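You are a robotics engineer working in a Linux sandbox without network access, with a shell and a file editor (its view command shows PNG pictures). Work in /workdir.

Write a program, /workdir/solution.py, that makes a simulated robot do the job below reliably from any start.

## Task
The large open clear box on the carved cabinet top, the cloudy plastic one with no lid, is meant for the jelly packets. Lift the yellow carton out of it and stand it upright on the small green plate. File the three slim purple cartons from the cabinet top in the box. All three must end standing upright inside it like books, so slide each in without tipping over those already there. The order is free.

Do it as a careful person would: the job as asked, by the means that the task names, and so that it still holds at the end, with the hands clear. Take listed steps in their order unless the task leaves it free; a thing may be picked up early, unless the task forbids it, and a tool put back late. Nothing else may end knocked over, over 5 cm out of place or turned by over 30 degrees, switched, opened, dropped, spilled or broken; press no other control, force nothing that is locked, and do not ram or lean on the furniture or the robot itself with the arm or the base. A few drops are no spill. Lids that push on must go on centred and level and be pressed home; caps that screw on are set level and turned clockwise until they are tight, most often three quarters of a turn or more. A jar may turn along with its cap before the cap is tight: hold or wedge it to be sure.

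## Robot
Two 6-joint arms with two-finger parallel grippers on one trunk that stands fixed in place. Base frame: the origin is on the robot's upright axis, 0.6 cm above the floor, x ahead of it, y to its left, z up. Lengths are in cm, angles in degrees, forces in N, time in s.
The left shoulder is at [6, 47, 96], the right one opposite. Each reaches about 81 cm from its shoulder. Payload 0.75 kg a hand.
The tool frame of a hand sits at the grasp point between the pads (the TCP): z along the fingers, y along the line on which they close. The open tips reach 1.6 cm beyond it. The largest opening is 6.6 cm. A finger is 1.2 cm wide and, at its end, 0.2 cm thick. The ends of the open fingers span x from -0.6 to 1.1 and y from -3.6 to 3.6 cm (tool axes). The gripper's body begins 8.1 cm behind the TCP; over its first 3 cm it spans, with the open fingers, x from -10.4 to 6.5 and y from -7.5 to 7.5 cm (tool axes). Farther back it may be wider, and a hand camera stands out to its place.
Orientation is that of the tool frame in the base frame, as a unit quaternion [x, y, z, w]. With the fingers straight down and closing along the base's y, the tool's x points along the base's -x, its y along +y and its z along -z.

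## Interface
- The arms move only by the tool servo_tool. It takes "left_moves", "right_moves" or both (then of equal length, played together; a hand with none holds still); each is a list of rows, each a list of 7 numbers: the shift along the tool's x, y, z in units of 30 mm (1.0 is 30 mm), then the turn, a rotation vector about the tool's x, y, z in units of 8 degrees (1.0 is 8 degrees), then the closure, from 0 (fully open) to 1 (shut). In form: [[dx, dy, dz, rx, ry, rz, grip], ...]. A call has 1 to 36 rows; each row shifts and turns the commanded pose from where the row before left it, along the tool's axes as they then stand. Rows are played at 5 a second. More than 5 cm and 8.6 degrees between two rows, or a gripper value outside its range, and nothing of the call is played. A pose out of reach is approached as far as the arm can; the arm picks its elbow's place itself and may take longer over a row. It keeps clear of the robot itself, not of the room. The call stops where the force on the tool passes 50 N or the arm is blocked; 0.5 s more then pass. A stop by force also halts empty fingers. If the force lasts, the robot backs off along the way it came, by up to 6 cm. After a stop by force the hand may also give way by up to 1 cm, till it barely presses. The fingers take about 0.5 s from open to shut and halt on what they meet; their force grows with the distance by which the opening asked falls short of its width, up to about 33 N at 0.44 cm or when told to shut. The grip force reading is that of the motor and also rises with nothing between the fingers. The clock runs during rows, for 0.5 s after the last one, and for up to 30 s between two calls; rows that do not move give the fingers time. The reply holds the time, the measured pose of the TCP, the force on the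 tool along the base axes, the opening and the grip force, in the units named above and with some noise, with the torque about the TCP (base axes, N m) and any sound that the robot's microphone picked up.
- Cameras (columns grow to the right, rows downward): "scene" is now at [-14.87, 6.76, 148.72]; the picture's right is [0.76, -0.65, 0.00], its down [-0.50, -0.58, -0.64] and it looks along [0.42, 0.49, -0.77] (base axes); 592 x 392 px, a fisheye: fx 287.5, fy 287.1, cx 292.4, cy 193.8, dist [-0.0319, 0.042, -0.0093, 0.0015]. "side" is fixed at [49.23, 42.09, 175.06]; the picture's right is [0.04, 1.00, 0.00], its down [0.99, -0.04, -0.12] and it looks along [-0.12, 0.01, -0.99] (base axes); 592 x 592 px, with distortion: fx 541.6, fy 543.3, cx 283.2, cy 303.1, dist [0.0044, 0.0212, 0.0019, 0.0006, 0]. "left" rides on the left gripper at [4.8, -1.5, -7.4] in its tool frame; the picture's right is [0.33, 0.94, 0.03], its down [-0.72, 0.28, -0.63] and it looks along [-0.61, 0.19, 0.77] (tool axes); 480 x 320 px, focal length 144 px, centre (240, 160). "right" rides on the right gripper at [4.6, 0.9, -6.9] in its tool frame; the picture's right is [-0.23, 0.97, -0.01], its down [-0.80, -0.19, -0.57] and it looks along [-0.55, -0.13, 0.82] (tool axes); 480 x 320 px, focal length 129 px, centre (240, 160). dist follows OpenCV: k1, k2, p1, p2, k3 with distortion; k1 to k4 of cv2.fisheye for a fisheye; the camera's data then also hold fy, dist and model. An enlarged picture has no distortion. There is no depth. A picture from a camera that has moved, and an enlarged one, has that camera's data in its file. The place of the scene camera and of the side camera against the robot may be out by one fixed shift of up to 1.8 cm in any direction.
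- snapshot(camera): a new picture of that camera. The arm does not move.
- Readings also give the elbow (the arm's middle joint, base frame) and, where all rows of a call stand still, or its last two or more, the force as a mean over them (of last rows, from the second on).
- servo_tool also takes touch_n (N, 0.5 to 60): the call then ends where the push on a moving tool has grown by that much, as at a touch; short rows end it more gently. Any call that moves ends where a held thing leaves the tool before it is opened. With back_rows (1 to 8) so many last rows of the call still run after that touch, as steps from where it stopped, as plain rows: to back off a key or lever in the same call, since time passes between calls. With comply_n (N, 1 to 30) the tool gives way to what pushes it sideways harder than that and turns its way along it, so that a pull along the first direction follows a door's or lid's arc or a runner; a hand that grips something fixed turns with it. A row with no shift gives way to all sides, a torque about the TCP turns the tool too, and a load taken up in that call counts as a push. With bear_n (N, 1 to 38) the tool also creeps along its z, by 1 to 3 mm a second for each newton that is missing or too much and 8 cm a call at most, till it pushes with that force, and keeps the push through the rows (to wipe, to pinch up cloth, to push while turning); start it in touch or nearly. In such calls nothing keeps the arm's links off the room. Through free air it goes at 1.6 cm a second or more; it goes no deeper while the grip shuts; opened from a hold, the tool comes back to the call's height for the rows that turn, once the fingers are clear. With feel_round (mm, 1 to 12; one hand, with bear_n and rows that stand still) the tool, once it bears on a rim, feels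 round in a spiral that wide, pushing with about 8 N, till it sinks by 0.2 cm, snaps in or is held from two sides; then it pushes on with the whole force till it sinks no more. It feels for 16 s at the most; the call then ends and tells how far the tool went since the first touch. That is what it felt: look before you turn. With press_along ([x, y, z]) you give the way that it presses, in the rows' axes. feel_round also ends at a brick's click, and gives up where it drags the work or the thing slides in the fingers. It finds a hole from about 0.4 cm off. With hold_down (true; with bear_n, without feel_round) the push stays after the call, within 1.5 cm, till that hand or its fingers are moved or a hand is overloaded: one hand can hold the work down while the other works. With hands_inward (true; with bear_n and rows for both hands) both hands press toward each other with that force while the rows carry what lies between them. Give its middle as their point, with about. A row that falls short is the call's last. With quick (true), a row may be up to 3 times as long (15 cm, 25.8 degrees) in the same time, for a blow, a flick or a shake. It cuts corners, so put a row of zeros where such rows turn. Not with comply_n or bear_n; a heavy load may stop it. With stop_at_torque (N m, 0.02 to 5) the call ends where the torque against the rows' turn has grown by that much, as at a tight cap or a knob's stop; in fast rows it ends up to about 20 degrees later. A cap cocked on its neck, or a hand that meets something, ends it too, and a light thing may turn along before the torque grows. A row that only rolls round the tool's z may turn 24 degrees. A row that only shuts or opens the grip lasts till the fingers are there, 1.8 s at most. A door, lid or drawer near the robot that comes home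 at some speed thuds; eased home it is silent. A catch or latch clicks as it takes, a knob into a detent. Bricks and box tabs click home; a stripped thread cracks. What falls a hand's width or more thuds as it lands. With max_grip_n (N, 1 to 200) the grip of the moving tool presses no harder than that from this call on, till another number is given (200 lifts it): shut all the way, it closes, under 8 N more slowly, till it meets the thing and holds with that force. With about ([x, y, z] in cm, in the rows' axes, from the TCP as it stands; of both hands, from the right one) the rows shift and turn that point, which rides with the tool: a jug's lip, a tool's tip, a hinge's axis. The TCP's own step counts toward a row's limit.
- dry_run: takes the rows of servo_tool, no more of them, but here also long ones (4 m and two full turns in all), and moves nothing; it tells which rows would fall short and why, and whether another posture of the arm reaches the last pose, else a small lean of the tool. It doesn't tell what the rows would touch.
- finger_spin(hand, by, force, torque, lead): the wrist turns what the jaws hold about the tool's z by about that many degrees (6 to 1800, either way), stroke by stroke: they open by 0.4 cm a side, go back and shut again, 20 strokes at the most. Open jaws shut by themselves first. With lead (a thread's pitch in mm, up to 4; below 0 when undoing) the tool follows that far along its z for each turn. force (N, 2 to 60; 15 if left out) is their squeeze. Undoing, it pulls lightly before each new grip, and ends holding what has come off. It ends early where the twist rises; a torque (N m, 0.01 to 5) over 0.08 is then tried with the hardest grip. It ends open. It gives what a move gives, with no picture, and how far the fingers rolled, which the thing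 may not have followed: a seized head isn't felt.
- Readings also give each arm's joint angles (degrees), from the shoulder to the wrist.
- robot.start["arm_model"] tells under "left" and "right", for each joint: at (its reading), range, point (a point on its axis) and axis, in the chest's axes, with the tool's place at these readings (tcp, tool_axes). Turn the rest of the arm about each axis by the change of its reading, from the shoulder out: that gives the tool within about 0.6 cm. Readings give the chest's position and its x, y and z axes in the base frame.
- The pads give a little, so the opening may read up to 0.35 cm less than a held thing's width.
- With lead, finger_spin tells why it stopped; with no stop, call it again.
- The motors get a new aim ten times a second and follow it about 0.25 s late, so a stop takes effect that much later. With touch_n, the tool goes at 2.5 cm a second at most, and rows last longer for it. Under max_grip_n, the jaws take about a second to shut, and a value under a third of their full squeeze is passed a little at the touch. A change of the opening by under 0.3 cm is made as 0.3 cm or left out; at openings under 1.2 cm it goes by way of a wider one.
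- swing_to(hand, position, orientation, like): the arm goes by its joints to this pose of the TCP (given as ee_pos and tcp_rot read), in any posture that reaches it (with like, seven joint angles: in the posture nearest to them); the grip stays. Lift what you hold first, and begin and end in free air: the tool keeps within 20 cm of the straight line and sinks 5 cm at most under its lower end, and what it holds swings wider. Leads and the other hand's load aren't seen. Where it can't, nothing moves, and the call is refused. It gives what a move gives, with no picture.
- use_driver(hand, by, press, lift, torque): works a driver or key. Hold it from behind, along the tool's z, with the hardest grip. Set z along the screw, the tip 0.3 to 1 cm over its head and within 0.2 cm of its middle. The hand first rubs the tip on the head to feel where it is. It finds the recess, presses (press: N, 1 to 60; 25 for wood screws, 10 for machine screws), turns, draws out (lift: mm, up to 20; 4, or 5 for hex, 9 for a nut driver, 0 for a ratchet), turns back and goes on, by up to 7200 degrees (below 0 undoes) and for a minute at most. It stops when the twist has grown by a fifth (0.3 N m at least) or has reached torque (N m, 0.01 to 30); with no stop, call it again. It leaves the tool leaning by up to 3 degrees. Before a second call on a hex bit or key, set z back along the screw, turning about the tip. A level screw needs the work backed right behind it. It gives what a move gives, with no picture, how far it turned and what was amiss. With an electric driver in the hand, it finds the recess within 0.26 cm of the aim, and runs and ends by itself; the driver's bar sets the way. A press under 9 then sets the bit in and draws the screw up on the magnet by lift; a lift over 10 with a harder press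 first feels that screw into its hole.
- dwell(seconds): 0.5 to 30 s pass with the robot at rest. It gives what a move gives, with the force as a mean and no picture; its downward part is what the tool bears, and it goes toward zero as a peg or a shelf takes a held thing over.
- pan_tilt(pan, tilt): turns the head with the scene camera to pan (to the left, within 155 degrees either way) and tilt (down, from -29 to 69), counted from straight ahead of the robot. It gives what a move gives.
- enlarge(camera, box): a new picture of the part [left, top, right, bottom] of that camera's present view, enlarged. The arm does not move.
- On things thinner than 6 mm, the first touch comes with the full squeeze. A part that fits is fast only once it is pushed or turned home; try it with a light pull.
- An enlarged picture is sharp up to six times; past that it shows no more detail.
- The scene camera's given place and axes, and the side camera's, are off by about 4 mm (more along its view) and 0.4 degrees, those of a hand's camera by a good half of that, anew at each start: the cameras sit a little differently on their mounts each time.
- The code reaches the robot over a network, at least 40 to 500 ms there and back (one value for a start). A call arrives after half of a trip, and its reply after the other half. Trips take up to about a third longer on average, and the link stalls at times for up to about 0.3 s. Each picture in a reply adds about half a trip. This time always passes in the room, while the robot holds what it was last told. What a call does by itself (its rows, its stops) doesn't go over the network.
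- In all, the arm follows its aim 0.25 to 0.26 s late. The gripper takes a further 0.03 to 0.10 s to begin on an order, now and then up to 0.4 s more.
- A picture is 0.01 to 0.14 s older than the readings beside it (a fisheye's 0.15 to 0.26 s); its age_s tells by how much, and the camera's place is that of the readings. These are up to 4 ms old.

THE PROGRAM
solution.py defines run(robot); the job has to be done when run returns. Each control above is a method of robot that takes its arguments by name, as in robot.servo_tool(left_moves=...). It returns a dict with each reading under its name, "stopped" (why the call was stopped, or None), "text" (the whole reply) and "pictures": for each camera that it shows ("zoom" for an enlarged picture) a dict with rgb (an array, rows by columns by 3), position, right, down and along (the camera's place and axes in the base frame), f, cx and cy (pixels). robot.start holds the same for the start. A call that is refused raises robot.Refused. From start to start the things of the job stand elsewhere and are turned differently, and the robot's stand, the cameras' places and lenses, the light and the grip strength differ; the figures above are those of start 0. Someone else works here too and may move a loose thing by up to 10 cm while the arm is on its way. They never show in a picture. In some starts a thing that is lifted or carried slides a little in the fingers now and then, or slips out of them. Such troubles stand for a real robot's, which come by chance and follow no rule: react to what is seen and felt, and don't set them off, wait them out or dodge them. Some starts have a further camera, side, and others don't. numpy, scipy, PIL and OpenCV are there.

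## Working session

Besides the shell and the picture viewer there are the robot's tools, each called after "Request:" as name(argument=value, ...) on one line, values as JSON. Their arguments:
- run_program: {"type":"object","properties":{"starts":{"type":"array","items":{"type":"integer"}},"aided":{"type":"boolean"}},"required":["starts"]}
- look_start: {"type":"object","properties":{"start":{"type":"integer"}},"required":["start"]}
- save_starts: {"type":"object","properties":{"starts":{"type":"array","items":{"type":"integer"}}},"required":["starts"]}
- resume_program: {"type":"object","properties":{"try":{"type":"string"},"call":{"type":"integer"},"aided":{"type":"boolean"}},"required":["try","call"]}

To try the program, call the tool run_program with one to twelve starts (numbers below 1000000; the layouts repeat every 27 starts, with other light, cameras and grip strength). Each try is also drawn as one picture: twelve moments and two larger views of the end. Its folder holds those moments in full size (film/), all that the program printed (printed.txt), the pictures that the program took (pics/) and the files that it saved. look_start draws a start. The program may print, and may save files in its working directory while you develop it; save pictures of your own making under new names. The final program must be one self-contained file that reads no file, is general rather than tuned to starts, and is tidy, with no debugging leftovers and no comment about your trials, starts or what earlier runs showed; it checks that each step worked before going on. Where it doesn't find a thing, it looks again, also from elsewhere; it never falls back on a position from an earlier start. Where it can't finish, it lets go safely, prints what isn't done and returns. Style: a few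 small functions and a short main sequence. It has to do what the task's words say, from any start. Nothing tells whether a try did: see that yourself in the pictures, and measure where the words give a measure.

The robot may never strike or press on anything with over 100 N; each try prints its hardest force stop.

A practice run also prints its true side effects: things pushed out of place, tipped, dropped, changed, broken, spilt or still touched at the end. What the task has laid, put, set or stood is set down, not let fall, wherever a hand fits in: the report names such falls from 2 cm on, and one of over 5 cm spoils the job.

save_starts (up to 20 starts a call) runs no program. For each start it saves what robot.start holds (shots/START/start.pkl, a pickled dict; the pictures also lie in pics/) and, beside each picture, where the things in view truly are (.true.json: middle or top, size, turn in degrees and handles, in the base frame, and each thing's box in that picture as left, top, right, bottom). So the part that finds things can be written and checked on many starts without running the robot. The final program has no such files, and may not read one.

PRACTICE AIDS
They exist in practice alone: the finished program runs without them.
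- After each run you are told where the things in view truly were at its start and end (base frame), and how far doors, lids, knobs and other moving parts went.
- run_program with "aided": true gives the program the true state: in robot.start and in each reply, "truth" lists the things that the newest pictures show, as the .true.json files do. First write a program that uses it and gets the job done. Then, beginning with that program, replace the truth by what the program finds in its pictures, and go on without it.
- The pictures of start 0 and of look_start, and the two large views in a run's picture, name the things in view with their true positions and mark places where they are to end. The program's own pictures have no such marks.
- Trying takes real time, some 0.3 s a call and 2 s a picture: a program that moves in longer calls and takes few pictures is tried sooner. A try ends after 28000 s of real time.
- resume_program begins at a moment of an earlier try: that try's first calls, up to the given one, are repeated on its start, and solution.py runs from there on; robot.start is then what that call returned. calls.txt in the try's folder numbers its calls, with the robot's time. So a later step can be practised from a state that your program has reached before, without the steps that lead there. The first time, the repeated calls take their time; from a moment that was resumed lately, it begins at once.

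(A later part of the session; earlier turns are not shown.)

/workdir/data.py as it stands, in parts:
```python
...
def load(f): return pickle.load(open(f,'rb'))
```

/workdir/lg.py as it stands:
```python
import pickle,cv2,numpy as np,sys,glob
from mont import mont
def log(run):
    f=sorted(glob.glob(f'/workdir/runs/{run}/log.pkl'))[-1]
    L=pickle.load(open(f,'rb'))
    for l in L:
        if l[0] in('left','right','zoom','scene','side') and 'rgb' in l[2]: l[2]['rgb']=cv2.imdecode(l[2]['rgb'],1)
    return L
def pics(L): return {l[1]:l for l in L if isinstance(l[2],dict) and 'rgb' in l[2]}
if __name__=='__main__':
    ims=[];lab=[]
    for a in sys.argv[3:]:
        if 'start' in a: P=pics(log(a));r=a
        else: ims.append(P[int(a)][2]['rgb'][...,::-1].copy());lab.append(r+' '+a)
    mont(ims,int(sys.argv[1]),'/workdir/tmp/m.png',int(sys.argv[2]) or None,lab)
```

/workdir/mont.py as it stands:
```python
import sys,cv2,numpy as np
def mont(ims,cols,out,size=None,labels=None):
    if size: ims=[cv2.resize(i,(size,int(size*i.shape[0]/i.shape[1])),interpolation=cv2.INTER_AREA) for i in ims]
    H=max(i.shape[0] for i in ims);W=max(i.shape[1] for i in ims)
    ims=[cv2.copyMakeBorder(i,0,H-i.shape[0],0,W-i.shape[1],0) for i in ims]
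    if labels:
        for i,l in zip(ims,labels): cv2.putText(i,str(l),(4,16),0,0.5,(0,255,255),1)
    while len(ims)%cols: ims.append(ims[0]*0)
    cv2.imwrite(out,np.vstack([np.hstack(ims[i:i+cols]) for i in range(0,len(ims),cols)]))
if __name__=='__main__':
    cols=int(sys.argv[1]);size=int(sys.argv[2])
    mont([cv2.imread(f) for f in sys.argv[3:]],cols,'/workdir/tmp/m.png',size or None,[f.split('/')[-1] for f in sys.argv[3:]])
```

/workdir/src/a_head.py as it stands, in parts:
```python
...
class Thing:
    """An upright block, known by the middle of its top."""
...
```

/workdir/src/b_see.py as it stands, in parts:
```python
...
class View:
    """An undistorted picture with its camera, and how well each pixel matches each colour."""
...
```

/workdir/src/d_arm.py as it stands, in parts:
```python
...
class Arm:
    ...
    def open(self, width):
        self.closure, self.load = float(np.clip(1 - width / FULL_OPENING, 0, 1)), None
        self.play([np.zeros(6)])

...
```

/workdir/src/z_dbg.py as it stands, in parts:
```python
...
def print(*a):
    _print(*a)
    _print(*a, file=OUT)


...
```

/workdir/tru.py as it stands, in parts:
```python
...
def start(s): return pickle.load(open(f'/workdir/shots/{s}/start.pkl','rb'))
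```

```bash
cd /workdir && grep -n -A40 "SCENE #8[0-9]\|SCENE #9[0-9]" runs/010_start6/dbg.txt | cut -c1-420 | tail -45
```

```text
156:SCENE #90 box [48.3 59.2 86.3] 46 q1.28 | pla [16.3 81.1 74.4] -0 q1.10 E[-0.5  1.4 -2.9] -37 | yel [16.9 81.4 92.5] 68 q1.90 E[ 0.   1.8 -2.7] -2 | pur [76.2 29.  85.6] 16 q1.88 E[ 0.6 -0.3 -2.3] -4 | pur [43.8 59.5 86.1] 46 q1.55 E[ 0.2  0.7 -2.3] -1 | pur [53.8 50.1 85.6] 43 q1.46 E[ 0.9  0.8 -2.8] -1
157-plan [[26.9, 19.7, 177.4], [11.4, 0.0, 178.4], [35.9, 36.4, 196.9]]
158-TRANSFER purple [53.76 50.14 85.61] 43.18 left 20.0 0.0 to [41.75 54.46 86.06] 136.0 35.9
159-  mv #91 l 13 [50.62 47.31 91.8 ] lag [-0.07  0.05  0.19] F [2.4, -3.2, 6.2] 5.25 144.0 
160-  sight [-0.46 -0.21  2.24] -0.5 [-1.5  -1.11] q 1.73 0.84 0.1
161-  sight [-0.47 -0.21  2.24] -0.54 [-1.5  -1.06] q 1.73 0.84 0.1
162-  sight [-0.54 -0.14  1.69] -0.9 [-4.33  3.12] q 1.34 0.64 0.0
163-  sight [-2.75 -2.1   2.08] -0.77 [0.03 0.34] q 0.37 0.26 0.07
164-  sight [ 0.31 -1.68 -0.91] -89.68 [-1.81 -1.46] q 0.59 0.35 0.02
165-  SIGHT #92 [53.29 49.93 87.85] 43.08 off [-1.5  -1.11  0.4 ] q 1.73 E [ 0.39  0.63 -0.55] -0.92 size [ 8.6  3.2 12.8]
166-  mv #93 l 2 [51.1  47.9  90.87] lag [-0.04  0.1   0.22] F [-12.1, 0.2, 0.9] 5.25 145.4 
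167-  sight [0.01 0.01 0.09] -0.52 [-1.62 -1.04] q 1.87 0.86 0.03
168-  sight [0.   0.   0.09] -0.55 [-1.64 -0.99] q 1.87 0.86 0.03
169-  sight [-0.14  0.57 -0.73] -5.87 [-3.94  2.36] q 1.73 0.84 0.0
170-  sight [-2.14 -1.84 -0.05] -0.71 [-0.24  0.2 ] q 0.43 0.26 0.0
171-  sight [0.   0.   0.09] -0.54 [-1.64 -0.99] q 1.87 0.86 0.03
172-  SIGHT #94 [53.3  49.93 87.93] 43.07 off [-1.64 -0.99  0.44] q 1.87 E [ 0.4   0.63 -0.47] -0.93 size [ 8.6  3.2 12.8]
173-  mv #95 l 5 [52.74 49.29 85.23] lag [0.04 0.06 0.05] F [-0.5, -0.8, 6.1] 5.25 147.3 
174-  LOOK #96 carton [53.0, 49.3, 82.0] rel [ 0.2  -0.17  3.17] yaw 1.53 tilt 0 foot [75.6, 88.4] hand [42.  2. 21.]
175-  mv #97 l 2 [52.82 49.34 85.25] lag [0.12 0.11 0.07] F [-7.4, 1.3, 4.1] 3.14 149.6 
176-  LOOK #98 carton [52.8, 49.5, 82.0] rel [0.09 0.13 3.15] yaw 1.66 tilt 0 foot [75.6, 88.4] hand [42.  1. 21.] HOLD [0.74 0.   2.76] 20.87 q 0.62
177-  mv #99 l 8 [ 52.77  49.4  101.81] lag [ 0.07  0.17 -0.15] F [0.4, -0.1, -10.3] 3.14 152.1 
178-  LOOK #100 carton [52.8, 49.5, 98.6] rel [0.09 0.05 3.19] yaw 0.44 tilt 0 foot [92.2, 105.0] hand [43.  2. 21.] HOLD [0.74 0.   2.76] 20.74 q 0.68
179-  mv #101 l 24 [ 42.27  54.2  101.62] lag [-0.01  0.26  0.57] F [3.2, -0.6, 6.0] 3.14 157.9 
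180-  LOOK #102 carton [42.1, 54.2, 98.2] rel [0.12 0.12 2.98] yaw 1.05 tilt 1 foot [91.6, 104.7] hand [136.   0.  21.] HOLD [0.65 0.   2.83] 20.49 q 0.85
181-  hanging #103 [-0.12  1.02 -0.64 -1.58  1.28  0.68] 0.6 0.37
182-  HANG #103 expE [-0.31  0.46 -0.28] -1.05 fitE [-0.82 -0.34 -0.93] -0.38 tilt fit 1.84 true 1
183-changed 0
184-  mv #104 l 2 [ 42.98  54.56 100.09] lag [0.09 0.   0.04] F [-15.2, -2.6, -2.9] 3.14 159.6 
185-  mv #105 l 4 [42.8  54.65 97.64] lag [ 0.01 -0.17  1.09] F [10.9, -1.9, 26.5] 3.14 160.9 
186-  push 13.8 3.34
187-  contact [-0.08 -0.17 13.8 ]
188-  LOOK #106 carton [42.6, 54.6, 94.5] rel [0.11 0.18 3.26] yaw 1.04 tilt 1 foot [88.0, 100.9] hand [135.   1.  21.]
189-TROUBLE something is in the purple carton's way
190-cpu 34
```

```bash
cd /workdir && grep "SCENE\|gauge\|SIGHT #1[0-9] \|TRANSFER" runs/010_start6/dbg.txt | cut -c1-420; python3 lg.py 2 700 010_start6 11 13 15 90
```

```text
SCENE #9 box [42.1 49.8 94.8] 136 q1.52 | pla [12.8 71.8 84.2] -0 q1.57 E[-3.2 -6.1  6.9] -33 | yel [42.1 49.6 99.9] 46 q1.67 E[-5.9 -4.4  5.7] -0 | pur [48.3 31.5 94.2] 6 q1.91 E[-6.8 -2.7  6.3] 1 | pur [66.9 27.  94.2] 20 q1.89 E[-8.7 -2.3  6.3] -0 | pur [19.3 52.5 94.2] 62 q1.79 E[-3.7 -4.5  6.3] -1
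  SIGHT #11 [45.84 52.8  95.05] 45.67 off [-2.79  1.5  -0.58] q 1.53 E [-2.16 -1.2   0.8 ] -0.33 size [11.9  4.3 18.7]
gauge 1.13 [-0.56 -0.86 -2.72] 82.5 [ 8.63  3.27 13.15] [11.87  4.32 19.14]
SCENE #11 box [48.5 54.6 85.3] 135 q1.51 | pla [15.5 79.4 73.3] -0 q1.57 E[-0.5  1.5 -4. ] -33 | yel [48.6 54.4 91. ] 46 q1.65 E[ 0.6  0.4 -3.3] -0 | pur [55.6 33.9 84.6] 6 q1.89 E[ 0.5 -0.3 -3.3] 1 | pur [76.5 28.9 84.6] 20 q1.89 E[ 0.9 -0.4 -3.3] -0 | pur [22.9 57.6 84.6] 62 q1.79 E[-0.1  0.6 -3.3] -1
  SIGHT #13 [48.51 54.63 91.93] 45.45 off [-2.06  4.51  0.34] q 1.86 E [ 0.51  0.63 -2.32] -0.55 size [11.9  4.3 18.7]
gauge 0.99 [0.19 0.45 0.72] 71.41 [ 8.58  3.25 13.08] [11.8   4.29 19.04]
SCENE #13 box [48.4 54.8 86.3] 135 q1.51 E[ 0.4  0.8 -2.3] -1 | pla [15.6 79.4 74.4] -0 q1.57 E[-0.4  1.5 -2.9] -33 | yel [48.4 54.6 92. ] 46 q1.65 E[ 0.4  0.6 -2.2] -0 | pur [55.4 34.2 85.6] 6 q1.91 E[ 0.3  0.  -2.3] 1 | pur [76.2 29.2 85.6] 20 q1.89 E[ 0.6 -0.1 -2.3] 0 | pur [22.9 57.7 85.6] 62 q1.79 E[-0.1  0.7 -2.3] -1
SCENE #15 box [48.3 54.9 86.3] 135 q1.46 | pla [15.6 79.4 74.4] -0 q1.56 E[-0.4  1.5 -2.9] -33 | yel [48.4 54.6 92. ] 46 q1.65 E[ 0.4  0.6 -2.2] -0 | pur [55.4 34.3 85.6] 6 q1.90 E[ 0.3  0.1 -2.3] 1 | pur [76.2 29.  85.6] 16 q1.89 E[ 0.6 -0.3 -2.3] -4 | pur [22.9 57.7 85.6] 63 q1.78 E[-0.1  0.7 -2.3] -0
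TRANSFER yellow [48.44 54.59 92.01] 45.74 left 20.0 0.0 to [15.56 79.45 92.46] 70.0 6.14
  SIGHT #17 [48.39 54.69 93.13] 45.59 off [-3.22  1.01  0.59] q 1.79 E [ 0.39  0.69 -1.12] -0.41 size [11.9  4.3 18.7]
  SIGHT #19 [48.35 54.64 93.73] 45.58 off [-1.92 -0.71  0.64] q 1.78 E [ 0.35  0.64 -0.52] -0.42 size [11.9  4.3 18.7]
SCENE #37 box [48.3 54.9 86.3] 135 q1.18 | pla [16.4 81.1 74.4] 0 q1.09 E[-0.4  1.4 -2.9] -37 | yel [16.9 81.4 92.5] 68 q1.89 E[ 0.   1.8 -2.7] -2 | pur [55.4 34.3 85.6] 6 q1.91 E[ 0.3  0.1 -2.3] 1 | pur [76.2 29.  85.6] 16 q1.88 E[ 0.6 -0.3 -2.3] -4 | pur [22.9 57.7 85.6] 62 q1.77 E[-0.1  0.7 -2.3] -1
TRANSFER purple [55.41 34.25 85.61] 6.18 left 20.0 0.0 to [52.44 49.78 86.06] 45.32 7.16
SCENE #64 box [48.3 54.8 86.3] 136 q1.22 | pla [16.3 81.1 74.4] 0 q1.09 E[-0.5  1.4 -2.9] -37 | yel [16.9 81.4 92.5] 68 q1.87 E[ 0.   1.8 -2.7] -2 | pur [76.2 29.  85.6] 16 q1.88 E[ 0.6 -0.3 -2.3] -4 | pur [22.9 57.7 85.6] 62 q1.77 E[-0.1  0.7 -2.3] -1 | pur [53.3 49.8 86.1] 43 q1.46 E[ 0.4  0.5 -2.3] -1
TRANSFER purple [22.85 57.74 85.61] 62.39 left 20.0 4.0 to [43.28 58.75 86.06] 45.75 7.18
SCENE #90 box [48.3 59.2 86.3] 46 q1.28 | pla [16.3 81.1 74.4] -0 q1.10 E[-0.5  1.4 -2.9] -37 | yel [16.9 81.4 92.5] 68 q1.90 E[ 0.   1.8 -2.7] -2 | pur [76.2 29.  85.6] 16 q1.88 E[ 0.6 -0.3 -2.3] -4 | pur [43.8 59.5 86.1] 46 q1.55 E[ 0.2  0.7 -2.3] -1 | pur [53.8 50.1 85.6] 43 q1.46 E[ 0.9  0.8 -2.8] -1
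TRANSFER purple [53.76 50.14 85.61] 43.18 left 20.0 0.0 to [41.75 54.46 86.06] 136.0 35.9
```

View /workdir/tmp/m.png

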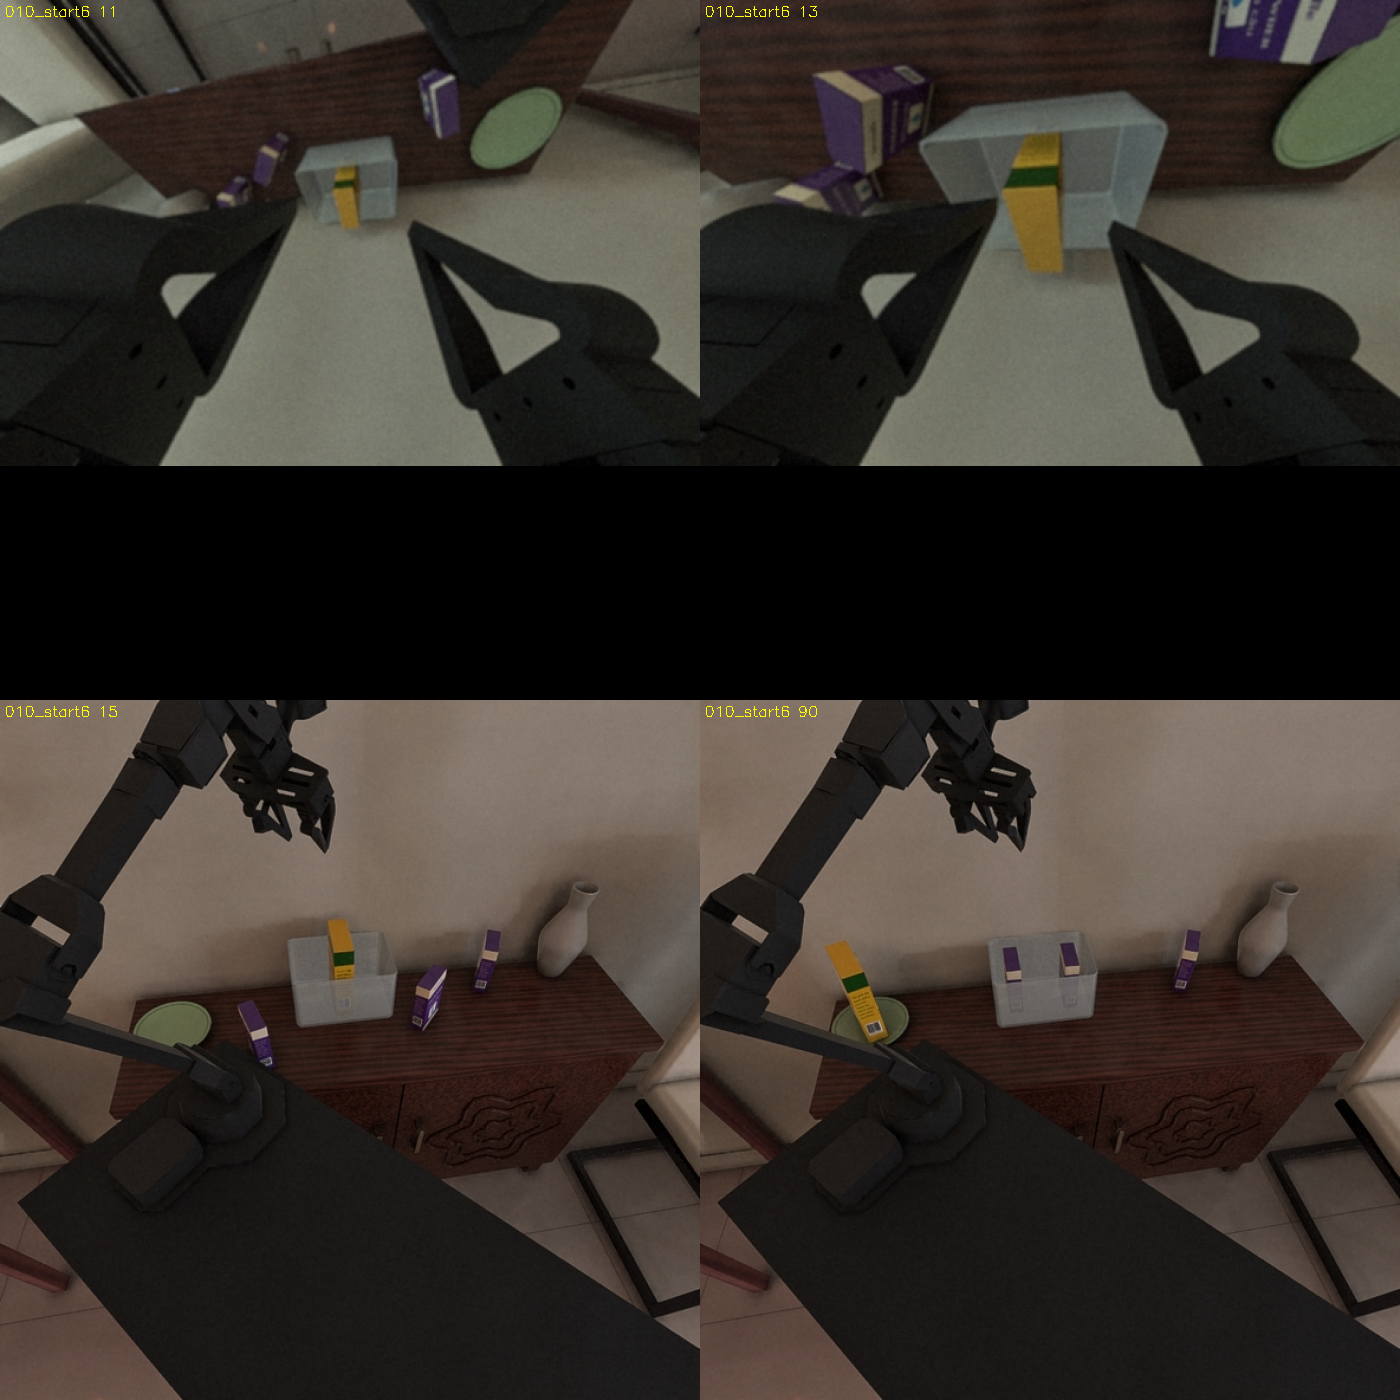

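```bash
cd /workdir && grep -A30 "TRANSFER yellow" runs/010_start8/dbg.txt | grep -v "  sight" | cut -c1-620 | tail -16; echo; grep "out of reach" runs/010_start14/dbg.txt | cut -c1-700 | head -3; grep "TRANSFER yellow" runs/010_start14/dbg.txt; python3 - <<'E'
from lg import *
for r,ns in(('010_start8',(25,27,30,31)),('010_start14',(27,31,32,33,34,35))):
    for l in log(r):
        if l[0]=='servo_tool' and l[1] in ns: print(r,l[1],l[2]['left_ee_pos'],l[2]['left_joint angles'])
import pickle
s=pickle.load(open('shots/0/start.pkl','rb'));print(s['arm_model']['left'])
E
```

```text
  mv #23 l 2 [44.55  5.15 70.23] lag [-0.19  0.29 -0.23] F [-8.8, 11.2, 5.6] 3.78 49.5 
  LOOK #24 carton [46.1, 6.5, 66.2] rel [1.71 1.14 3.17] yaw -1.22 tilt 0 foot [59.0, 73.4] hand [ 7. -3. 20.] HOLD [ 1.19 -0.    3.82] 18.65 q 0.76
  mv #25 l 8 [44.74  4.91 84.18] lag [-0.    0.05  0.06] F [0.5, -0.3, -10.3] 3.78 52.4 
  LOOK #26 carton [46.1, 6.0, 80.1] rel [1.48 0.92 3.12] yaw -1.04 tilt 1 foot [72.9, 87.3] hand [ 7. -4. 21.] HOLD [ 1.22 -0.    3.65] 19.77 q 0.99
  mv #27 l 14 [31.41 33.37 77.83] lag [-0.22 -0.29  2.74] F [2.2, 1.7, 3.5] 3.78 56.3  left hand out of reach, approached as far as the arm can: row 13 (row 13: the arm can't take that pose from this posture; short by 2.7 cm and 0.0 degrees)
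  LOOK #28 carton [32.1, 33.0, 73.7] rel [0.78 0.02 3.07] yaw -2.19 tilt 3 foot [66.3, 81.2] hand [-30.  -0.  19.] HOLD [ 1.2  -0.    3.68] 19.68 q 1.0
  hanging #29 [-0.17 -0.93  0.05 -0.63  2.39 -2.62] 0.76 0.21
  HANG #29 expE [ 0.32 -0.24  0.44] 2.19 fitE [-0.47 -0.96  0.45] -0.47 tilt fit 2.85 true 3
changed 0
  mv #30 l 3 [31.53 33.52 77.7 ] lag [-0.93 -1.16  3.61] F [2.7, 1.2, 2.9] 3.78 58.2  left hand out of reach, approached as far as the arm can: row 1 (row 1: the arm can't take that pose from this posture; short by 0.6 cm and 1.0 degrees)
  mv #31 l 2 [31.49 33.54 77.6 ] lag [-1.67 -2.01  4.38] F [0.7, 2.2, 1.1] 3.78 59.1  left hand out of reach, approached as far as the arm can: row 1 (row 1: the arm can't take that pose from this posture; short by 1.3 cm and 3.0 degrees)
  mv #32 l 2 [31.48 33.54 77.59] lag [-2.43 -2.86  5.14] F [0.0, 1.2, 2.3] 3.78 60.0  left hand out of reach, approached as far as the arm can: row 1 (row 1: the arm can't take that pose from this posture; short by 1.2 cm and 3.0 degrees)
  mv #33 l 4 [31.6  33.61 77.54] lag [-3.06 -3.63  8.59] F [2.6, 1.9, 1.7] 3.78 61.0  left hand out of reach, approached as far as the arm can: row 1 (row 1: the arm can't take that pose from this posture; short by 1.3 cm and 2.0 degrees)
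  push 7.51 2.93
  contact [-0.63 -0.78  7.51]
  LOOK #34 carton [32.3, 33.2, 73.5] rel [ 0.81 -0.01  3.16] yaw -2.62 tilt 2 foot [66.1, 80.8] hand [-29.   0.  20.]

  mv #33 l 3 [50.94 27.42 83.68] lag [-0.47 -0.43  1.16] F [-0.1, 0.6, 4.0] 4.25 73.0  left hand out of reach, approached as far as the arm can: row 2 (row 2: the arm can't take that pose from this posture; short by 0.8 cm and 0.0 degrees)
  mv #34 l 2 [50.97 27.46 83.37] lag [-0.39 -0.33  1.57] F [2.6, 0.2, 4.3] 4.25 74.0  left hand out of reach, approached as far as the arm can: row 1 (row 1: the arm can't take that pose from this posture; short by 0.6 cm and 0.0 degrees)
  mv #35 l 2 [51.05 27.46 83.26] lag [-0.24 -0.22  2.16] F [1.7, 0.3, 3.7] 4.25 75.1  left hand out of reach, approached as far as the arm can: row 1 (row 1: the arm can't take that pose from this posture; short by 0.5 cm and 1.0 degrees)
TRANSFER yellow [50.1 -6.  83.5] -5.08 left 40.0 -4.0 to [52.82 26.31 83.95] -20.0 8.27
010_start8 25 [44.74, 4.91, 84.18] [52.8, 42.1, 0.0, 70.4, -19.5, 54.9, 70.3]
010_start8 27 [31.41, 33.37, 77.83] [27.4, 10.0, 0.0, 148.2, 25.0, 2.8, -27.3]
010_start8 30 [31.53, 33.52, 77.7] [27.4, 10.4, 0.0, 148.5, 28.8, 1.4, -30.9]
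010_start8 31 [31.49, 33.54, 77.6] [27.4, 10.5, 0.0, 148.6, 29.6, 1.3, -31.8]
010_start14 27 [50.84, 26.97, 85.45] [25.5, 19.2, 0.0, 117.5, -54.2, 4.3, 58.9]
010_start14 31 [50.75, 27.1, 84.54] [24.4, 20.3, 0.0, 117.5, -23.9, 2.4, 30.7]
010_start14 32 [50.88, 27.37, 84.56] [23.6, 20.3, 0.0, 117.3, 0.5, 2.7, 7.4]
010_start14 33 [50.94, 27.42, 83.68] [23.3, 21.6, 0.0, 117.2, 17.3, 1.9, -8.8]
010_start14 34 [50.97, 27.46, 83.37] [23.3, 22.1, 0.0, 117.2, 21.7, 1.3, -13.3]
010_start14 35 [51.05, 27.46, 83.26] [23.3, 22.3, 0.0, 117.2, 23.0, 0.9, -14.7]
{'at': [1.83, -9.74, 0.0, 119.52, -0.11, 70.81, 1.64], 'range': [[-175.0, 175.0], [-104.0, 70.0], [0.0, 0.0], [2.0, 178.0], [-175.0, 175.0], [-105.0, 126.0], [-175.0, 175.0]], 'point': [[6.0, 47.0, -4.8], [6.0, 47.0, 0.0], [6.0, 47.0, 0.0], [6.79, 46.97, 30.58], [25.6, 46.37, 23.81], [35.01, 46.07, 20.42], [34.9, 46.09, 9.95]], 'axis': [[0.0, 0.0, -1.0], [0.032, 0.9995, 0.0], [0.0, 0.0, 0.0], [0.032, 0.9995, 0.0], [-0.9405, 0.0301, 0.3383], [0.0326, 0.9995, 0.0017], [0.0102, -0.0021, 0.9999]], 'slides': [False, False, False, False, False, False, False], 'tcp': [34.81, 46.11, 0.45], 'tool_axes': [[-1.0, 0.0031, 0.0094], [0.0032, 1.0, 0.002], [-0.0094, 0.0021, -1.0]]}
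```

```bash
cd /workdir && grep "SCENE\|TRANSFER\|hanging\|HANG" runs/010_start9/dbg.txt | cut -c1-420 | sed -n 4,9p; grep "SCENE\|TRANSFER\|^plan\|contact" runs/010_start13/dbg.txt | cut -c1-420 | sed -n 7,22p; python3 lg.py 3 600 010_start9 15 28 30 010_start13 81 95 99
```

```text
SCENE #15 box [51.1 -4.3 76.3] 88 q1.86 | pla [58.4 31.6 66. ] 0 q2.00 E[ 0.4  0.8 -1.2] 14 | yel [50.9 -4.3 81.2] -2 q1.74 E[ 0.1  0.2 -0.6] -0 | pur [51.7 18.2 75.6] 22 q1.88 E[ 0.3  0.5 -0.7] -1 | pur [ 57.7 -22.6  75.6] 62 q1.72 E[ 0.1 -0.  -0.7] -2 | pur [ 54.9 -37.7  75.6] 47 q1.71 E[-0.  -0.3 -0.7] -0
TRANSFER yellow [50.94 -4.27 81.24] -2.0 left 40.0 -4.0 to [58.37 31.57 81.69] -10.0 8.42
  hanging #28 [-0.17  0.5  -0.39 10.45 -0.02  4.84] 0.48 0.18
  HANG #28 expE [-0.05 -1.67  0.01] -4.74 fitE [-0.   -0.13 -0.3 ] 0.08 tilt fit 9.81 true 2
SCENE #30 box [51.1 -4.2 76.3] 88 q1.99 | pla [58.4 31.6 66. ] 0 q2.00 E[ 0.4  0.8 -1.2] 14 | pur [51.7 18.2 75.6] 22 q1.90 E[ 0.3  0.5 -0.7] -1 | pur [ 57.7 -22.7  75.6] 62 q1.74 E[ 0.1 -0.1 -0.7] -2 | pur [ 54.9 -37.7  75.6] 47 q1.72 E[-0.  -0.3 -0.7] -0
  hanging #33 [-0.26  0.4  -0.42 12.71  0.38  4.44] 0.36 0.14
  contact [0.17 0.08 0.51]
SCENE #39 box [51.9 12.  84.8] 94 q1.86 | pla [53.7 44.  73.9] 0 q1.05 E[ 0.2 -0.3 -0.5] 65 | yel [54.  44.4 90.5] 2 q1.76 E[ 0.4 -0.1 -0.7] 0 | pur [ 56.  -25.9  84.2] 23 q1.94 E[ 0.4  0.  -0.2] 0 | pur [54.4 28.8 84.2] 20 q1.92 E[ 0.4 -0.3 -0.2] 0 | pur [59.9 -7.  84.2] 137 q1.91 E[ 0.3 -0.1 -0.2] 1
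plan [[10.6, 15.3, 16.4], [8.6, 7.7, 7.3], [28.8, 28.8, 28.8]]
TRANSFER purple [54.41 28.81 84.18] 20.47 left -5.0 -4.0 to [51.48 18.41 84.63] 4.01 7.3
  contact [ 0.03 -0.2  -0.04]
SCENE #67 box [51.9 12.1 84.8] 95 q1.93 | pla [53.7 44.  73.9] -0 q1.07 E[ 0.2 -0.3 -0.5] 65 | yel [54.1 44.4 90.5] 2 q1.81 E[ 0.5 -0.1 -0.7] 0 | pur [ 56.  -25.9  84.2] 23 q1.94 E[ 0.4  0.  -0.2] 0 | pur [59.9 -7.  84.2] 137 q1.91 E[ 0.3 -0.1 -0.2] 1 | pur [51.4 18.4 84.6] 6 q1.68 E[ 0.3 -0.1 -0.1] -0
plan [[10.7, 15.1, 16.2], [27.5, 27.4, 27.3], [9.0, 6.7, 0.0]]
TRANSFER purple [ 55.97 -25.88  84.18] 23.1 right 45.0 0.0 to [51.07  5.48 84.63] 4.62 10.68
  contact [0.34 0.06 0.55]
SCENE #95 box [51.8 11.6 84.8] 96 q1.76 | pla [53.7 44.  73.9] 0 q1.07 E[ 0.2 -0.3 -0.5] 65 | yel [54.  44.4 90.5] 2 q1.78 E[ 0.4 -0.1 -0.7] 0 | pur [59.9 -7.  84.2] 137 q1.91 E[ 0.3 -0.1 -0.2] 1 | pur [50.9 18.1 84.6] 7 q1.64 E[ 0.3 -0.2 -0.1] -1 | pur [50.6  5.9 84.6] 7 q1.54 E[ 0.3 -0.2 -0.2] 1
plan [[33.7, 33.7, 33.9], [8.5, 7.3, 0.0], [0.0, 7.0, 7.3]]
TRANSFER purple [59.92 -7.   84.18] 316.92 left 55.0 0.0 to [51.01 12.03 84.63] 6.02 33.72
SCENE #104 box [51.6  9.7 84.8] 102 q1.78 | pla [53.7 44.  73.9] 0 q1.06 E[ 0.2 -0.3 -0.5] 65 | yel [54.1 44.4 90.5] 2 q1.78 E[ 0.5 -0.1 -0.7] 0 | pur [59.9 -7.  84.2] 136 q1.87 E[ 0.3 -0.1 -0.2] 0 | pur [50.3 16.1 84.6] 12 q1.70 E[ 0.4 -0.2 -0.1] -2 | pur [51.4  2.8 84.6] 15 q1.52 E[ 0.4 -0.1 -0.2] 0
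plan [[25.5, 24.7, 24.8], [11.4, 7.4, 0.0], [0.0, 9.5, 10.2]]
TRANSFER purple [59.92 -6.98 84.18] 316.48 left 55.0 0.0 to [50.96  9.47 84.63] 12.16 24.74
SCENE #113 box [51.7  9.7 84.8] 102 q1.74 | pla [53.7 44.  73.9] -0 q1.09 E[ 0.2 -0.3 -0.5] 65 | yel [54.  44.4 90.5] 2 q1.78 E[ 0.4 -0.1 -0.7] 0 | pur [59.9 -7.  84.2] 136 q1.85 E[ 0.3 -0.1 -0.2] 0 | pur [50.3 16.1 84.6] 12 q1.70 E[ 0.3 -0.2 -0.1] -2 | pur [52.8  1.3 84.6] 15 q1.64 E[ 0.3 -0.1 -0.2] 1
```

View /workdir/tmp/m.png

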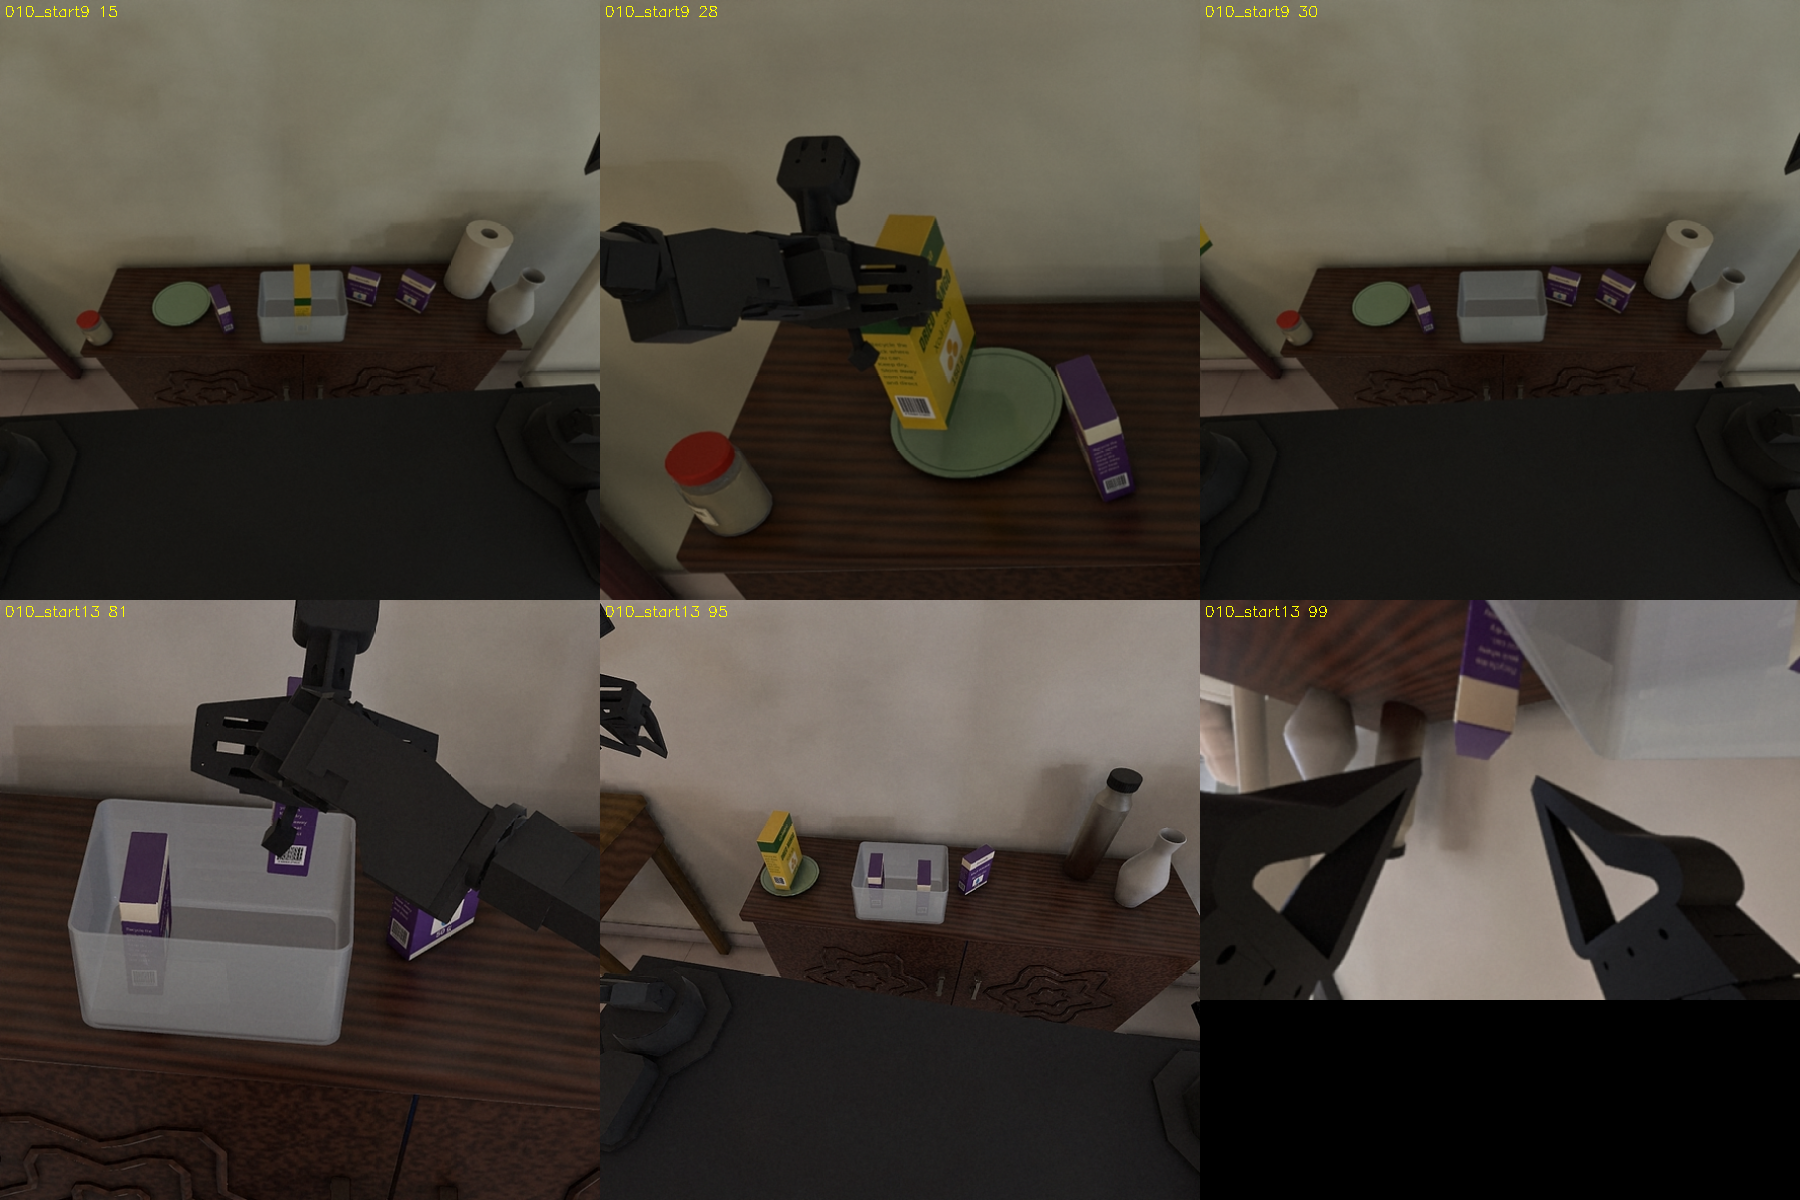

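```bash
cd /workdir && cat ov.py && cat > t3.py <<'E'
from ov import *
from lg import *
L=log('010_start9');P=pics(L)
h=[l for l in L if l[0]=='hang'][0]
hand,c,grasp,eye,white=h[2];c=Thing(c['kind'],c['top'],c['yaw'],c['size'])
v=View(P[h[1]][2],0,white);v.eye=eye
ims=[v.rgb[...,::-1].astype(np.uint8).copy()]+[cv2.cvtColor((v.colours[k]*255).astype(np.uint8),cv2.COLOR_GRAY2BGR) for k in('yellow','wood','robot','plate')]
o=View(P[15][2]);ims.append(cv2.cvtColor((o.colours['wood']*255).astype(np.uint8),cv2.COLOR_GRAY2BGR))
print(white,v.rgb.shape)
s=v.rgb.shape[0]/600
for p in[(355,330),(350,290),(310,230),(310,370),(20,400),(100,380)]:
    r,g,b=np.log(v.rgb[int(p[1]*s),int(p[0]*s)]+4);print(p,v.rgb[int(p[1]*s),int(p[0]*s)],np.array([(r+g+b)/3,r-g,b-g])-white)
mont(ims,3,'tmp/m.png',600)
E
python3 t3.py
```

```text
exec(''.join(open(f'/workdir/src/{n}.py').read() for n in('a_head','b_see','c_room','d_arm','e_plan','f_job')))
from lg import *
np.set_printoptions(precision=2,suppress=True,linewidth=200)
dbg=dbg_scene=dbg_sight=dbg_hang=dbg_look=dbg_log=dbg_move=lambda *a,**k:None
def draw(view,kind,pose,size,out=400,cmap=False,reach=0.25,also=None):
    c=view.project(carry(pose,grid([-.5,.5],[-.5,.5],[0,-1])*size))
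    c=np.clip(c,-50,650)
    mid=(c.min(0)+c.max(0))/2;r=np.ptp(c,axis=0).max()*0.65;k=out/2/r
    src=np.dstack([view.colours[kind],view.colours[BANDS.get(kind,'wall')]*.6,view.colours['robot']*.6])*255 if cmap else np.clip(view.rgb*1.5,0,255)
    im=cv2.warpAffine(src[...,::-1].astype(np.uint8),np.array([[k,0,out/2-k*mid[0]],[0,k,out/2-k*mid[1]]]),(out,out))
    P=lambda p:tuple(((p-mid)*k+out/2).round().astype(int).tolist())
    if also is not None:
        for p in view.project(carry(also,edges(kind,size,carry(np.linalg.inv(also),view.eye[None])[0])*size).mean(1)): cv2.circle(im,P(p),1,(255,255,0),-1)
    st=carry(pose,edges(kind,size,carry(np.linalg.inv(pose),view.eye[None])[0])*size)
    b,o,f,h=trace(view,kind,st,reach)
    for p,ff,hh in zip(view.project(st.mean(1)),f,h): cv2.circle(im,P(p),1,(0,255,0) if ff else (255,128,0) if hh else (0,0,255),-1)
    return im
[ 4.78  0.02 -0.15] (592, 592, 3)
(355, 330) [105.51 101.08  84.11] [-0.17  0.02 -0.03]
(350, 290) [108.37  89.66  27.09] [-0.55  0.16 -0.95]
(310, 230) [102.22  78.59  18.92] [-0.71  0.23 -1.13]
(310, 370) [94.26 79.03 16.37] [-0.77  0.14 -1.26]
(20, 400) [80.57 73.58 56.95] [-0.48  0.06 -0.09]
(100, 380) [87.92 79.42 60.04] [-0.41  0.07 -0.12]
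```

View /workdir/tmp/m.png

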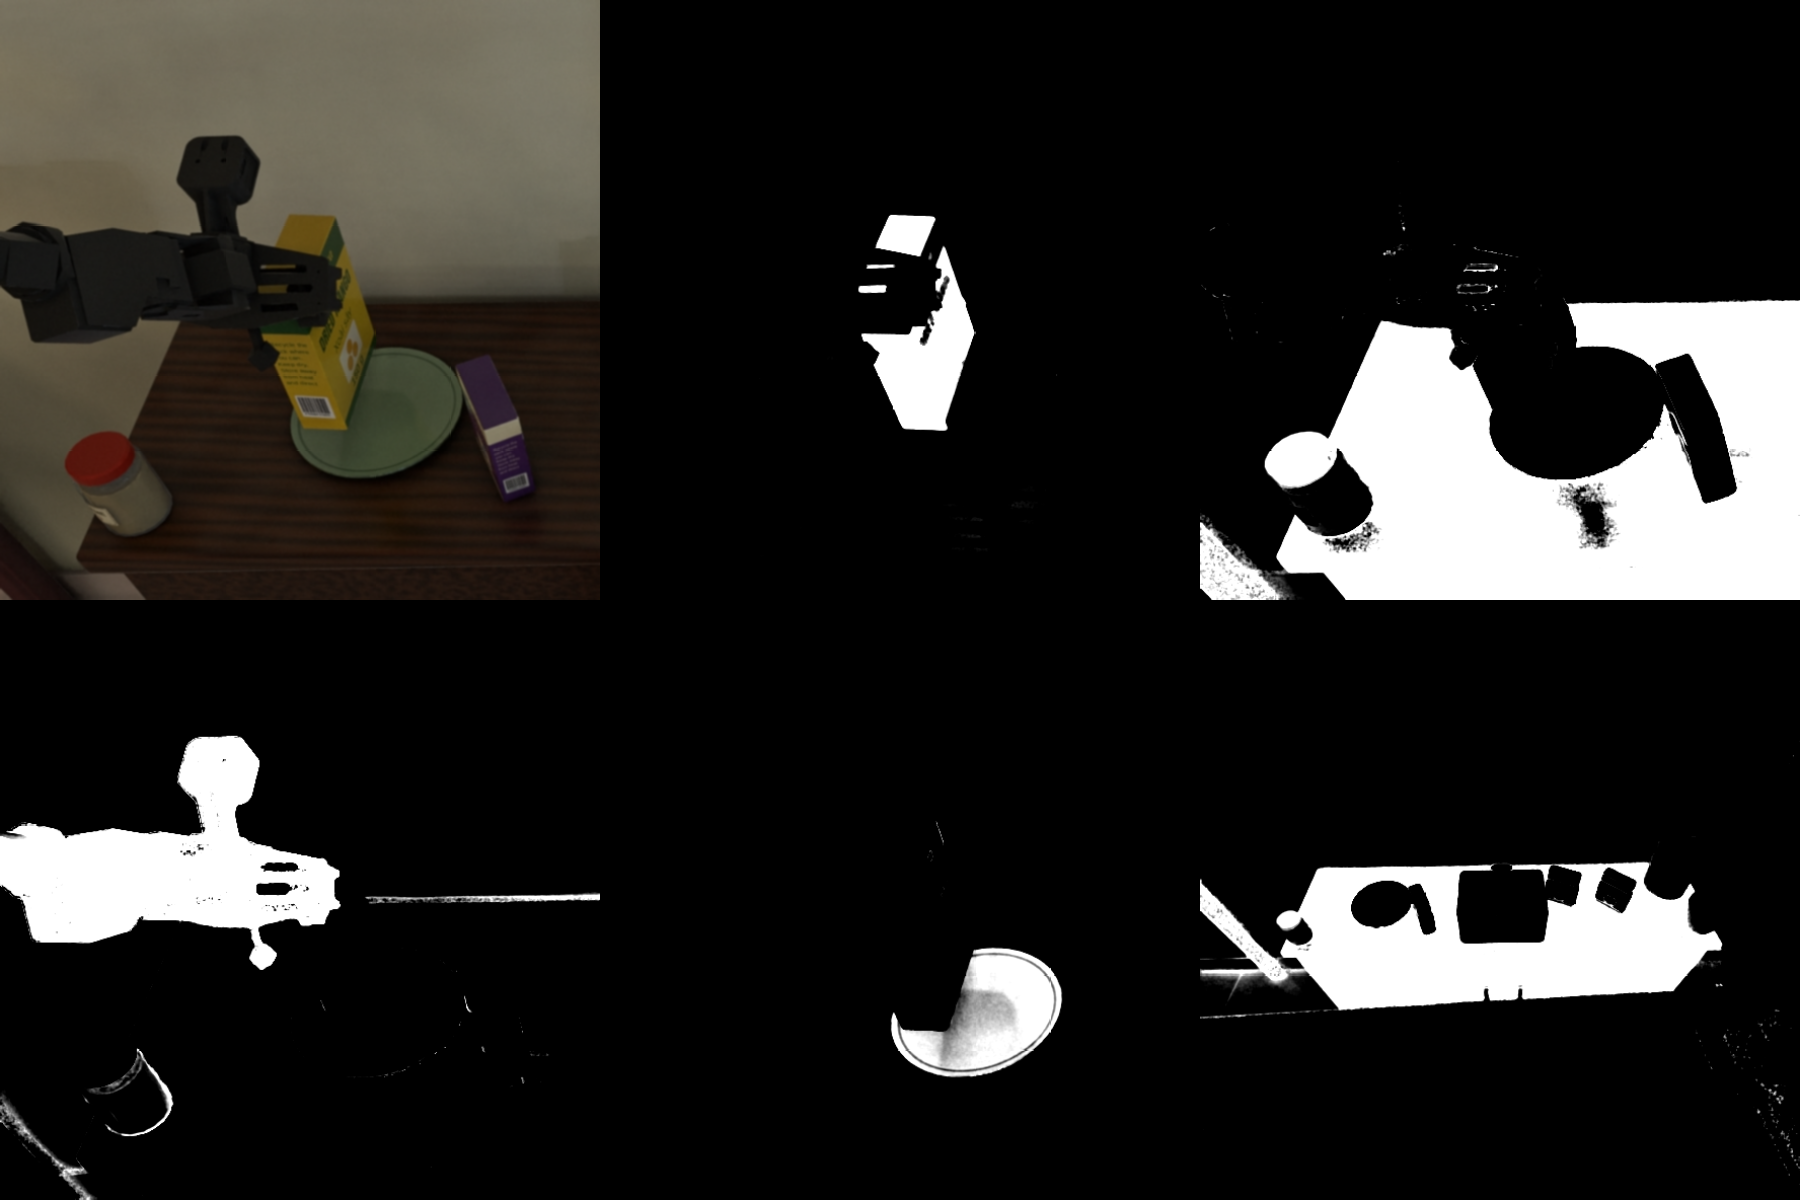

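```bash
cd /workdir && for s in 11 12 15 16; do grep "SCENE" runs/010_start$s/dbg.txt | tail -1 | cut -c1-200; done; grep -B3 -A3 "left the tool" runs/010_start17/dbg.txt | cut -c1-330 | head -8; cat runs/010_start17/printed.txt | tail -3 | cut -c1-300; ls runs/010_start17; python3 - <<'E'
from lg import *
ims=[]
for s in(11,12,15,16):
    L=log(f'010_start{s}');n=[l[1] for l in L if l[0]=='scene' and 'things' in l[2]][-1]
    ims.append(pics(L)[n][2]['rgb'][130:430,:,::-1].copy())
cv2.imwrite('tmp/m.png',np.vstack([np.hstack(ims[:2]),np.hstack(ims[2:])]))
E
```

```text
SCENE #131 box [52.8  0.2 77.8] 93 q1.75 | yel [63.5 25.1 82.2] 138 q1.70 E[ 0.5 -0.3 -0.8] -2 | pur [52.6  6.  77.7] 11 q1.72 E[-0.8 -0.6  0.5] 1 | pur [53.1 -5.6 77.7] -1 q1.71 E[-0.8 -0.5  0.5] 0 |
SCENE #148 box [ 53.9 -19.3  78.4] 86 q1.52 | yel [61.9 14.4 83. ] 150 q1.66 E[ 1.3 -0.1 -1.8] 1 | pur [ 54.5 -12.3  78.2] 1 q1.63 E[ 0.  -0.6 -0.4] 1 | pur [ 54.2 -19.   78.2] -2 q1.53 E[ 0.  -0.5 -0
SCENE #120 box [45.2 -4.6 71.3] 83 q1.59 | yel [47.8 36.3 75.5] 160 q1.58 E[ 2.1  1.7 -2.4] 1 | pur [ 45.2 -10.2  71.2] 173 q1.78 E[ 0.9 -0.4 -1.2] -1 | pur [45.7 -4.4 71.2] 174 q1.78 E[ 0.9 -0.3 -1.2
SCENE #119 box [38.5 52.7 78.2] 136 q1.34 | pur [38.4 52.5 78.1] 48 q1.63 E[-0.1  0.1 -0.6] 1 | pur [33.9 56.3 78.1] 48 q1.48 E[-0.2  0.  -0.6] 2 | pur [42.1 48.1 78.1] 49 q1.37 E[-0.   0.1 -0.6] -0
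  LOOK #45 carton [44.0, 30.6, 72.4] rel [-0.45  0.46  2.  ] yaw -4.98 tilt 0 foot [66.8, 78.0] hand [-12.  -3.   6.]
  mv #46 l 2 [44.58 30.05 76.01] lag [ 0.2  -0.26  0.31] F [-14.1, 4.9, 3.9] 3.1 81.5 
  LOOK #47 carton [43.9, 30.2, 72.5] rel [-0.7   0.01  2.04] yaw -5.2 tilt 4 foot [66.8, 78.1] hand [-12.  -3.   6.] HOLD [-0.3  -0.    2.11] 5.66 q 0.88
  mv #48 l 8 [44.36 30.31 86.96] lag [-0.02 -0.   -3.57] F [-1.2, 1.9, -2.1] 0.0 84.4 stopped in row 6 (left hand): the held thing left the tool; the commanded pose is now the measured one stopped in row 6 (left hand): the held thing left the tool; the commanded pose is now the measured one
TROUBLE the left arm stopped: stopped in row 6 (left hand): the held thing left the tool; the commanded pose is now the measured one
cpu 26
TROUBLE the left arm stopped: stopped in row 6 (left hand): the held thing left the tool; the commanded pose is now the measured one
calls.txt
dbg.txt
film
film.png
log.pkl
pics
printed.txt
solution.py
```

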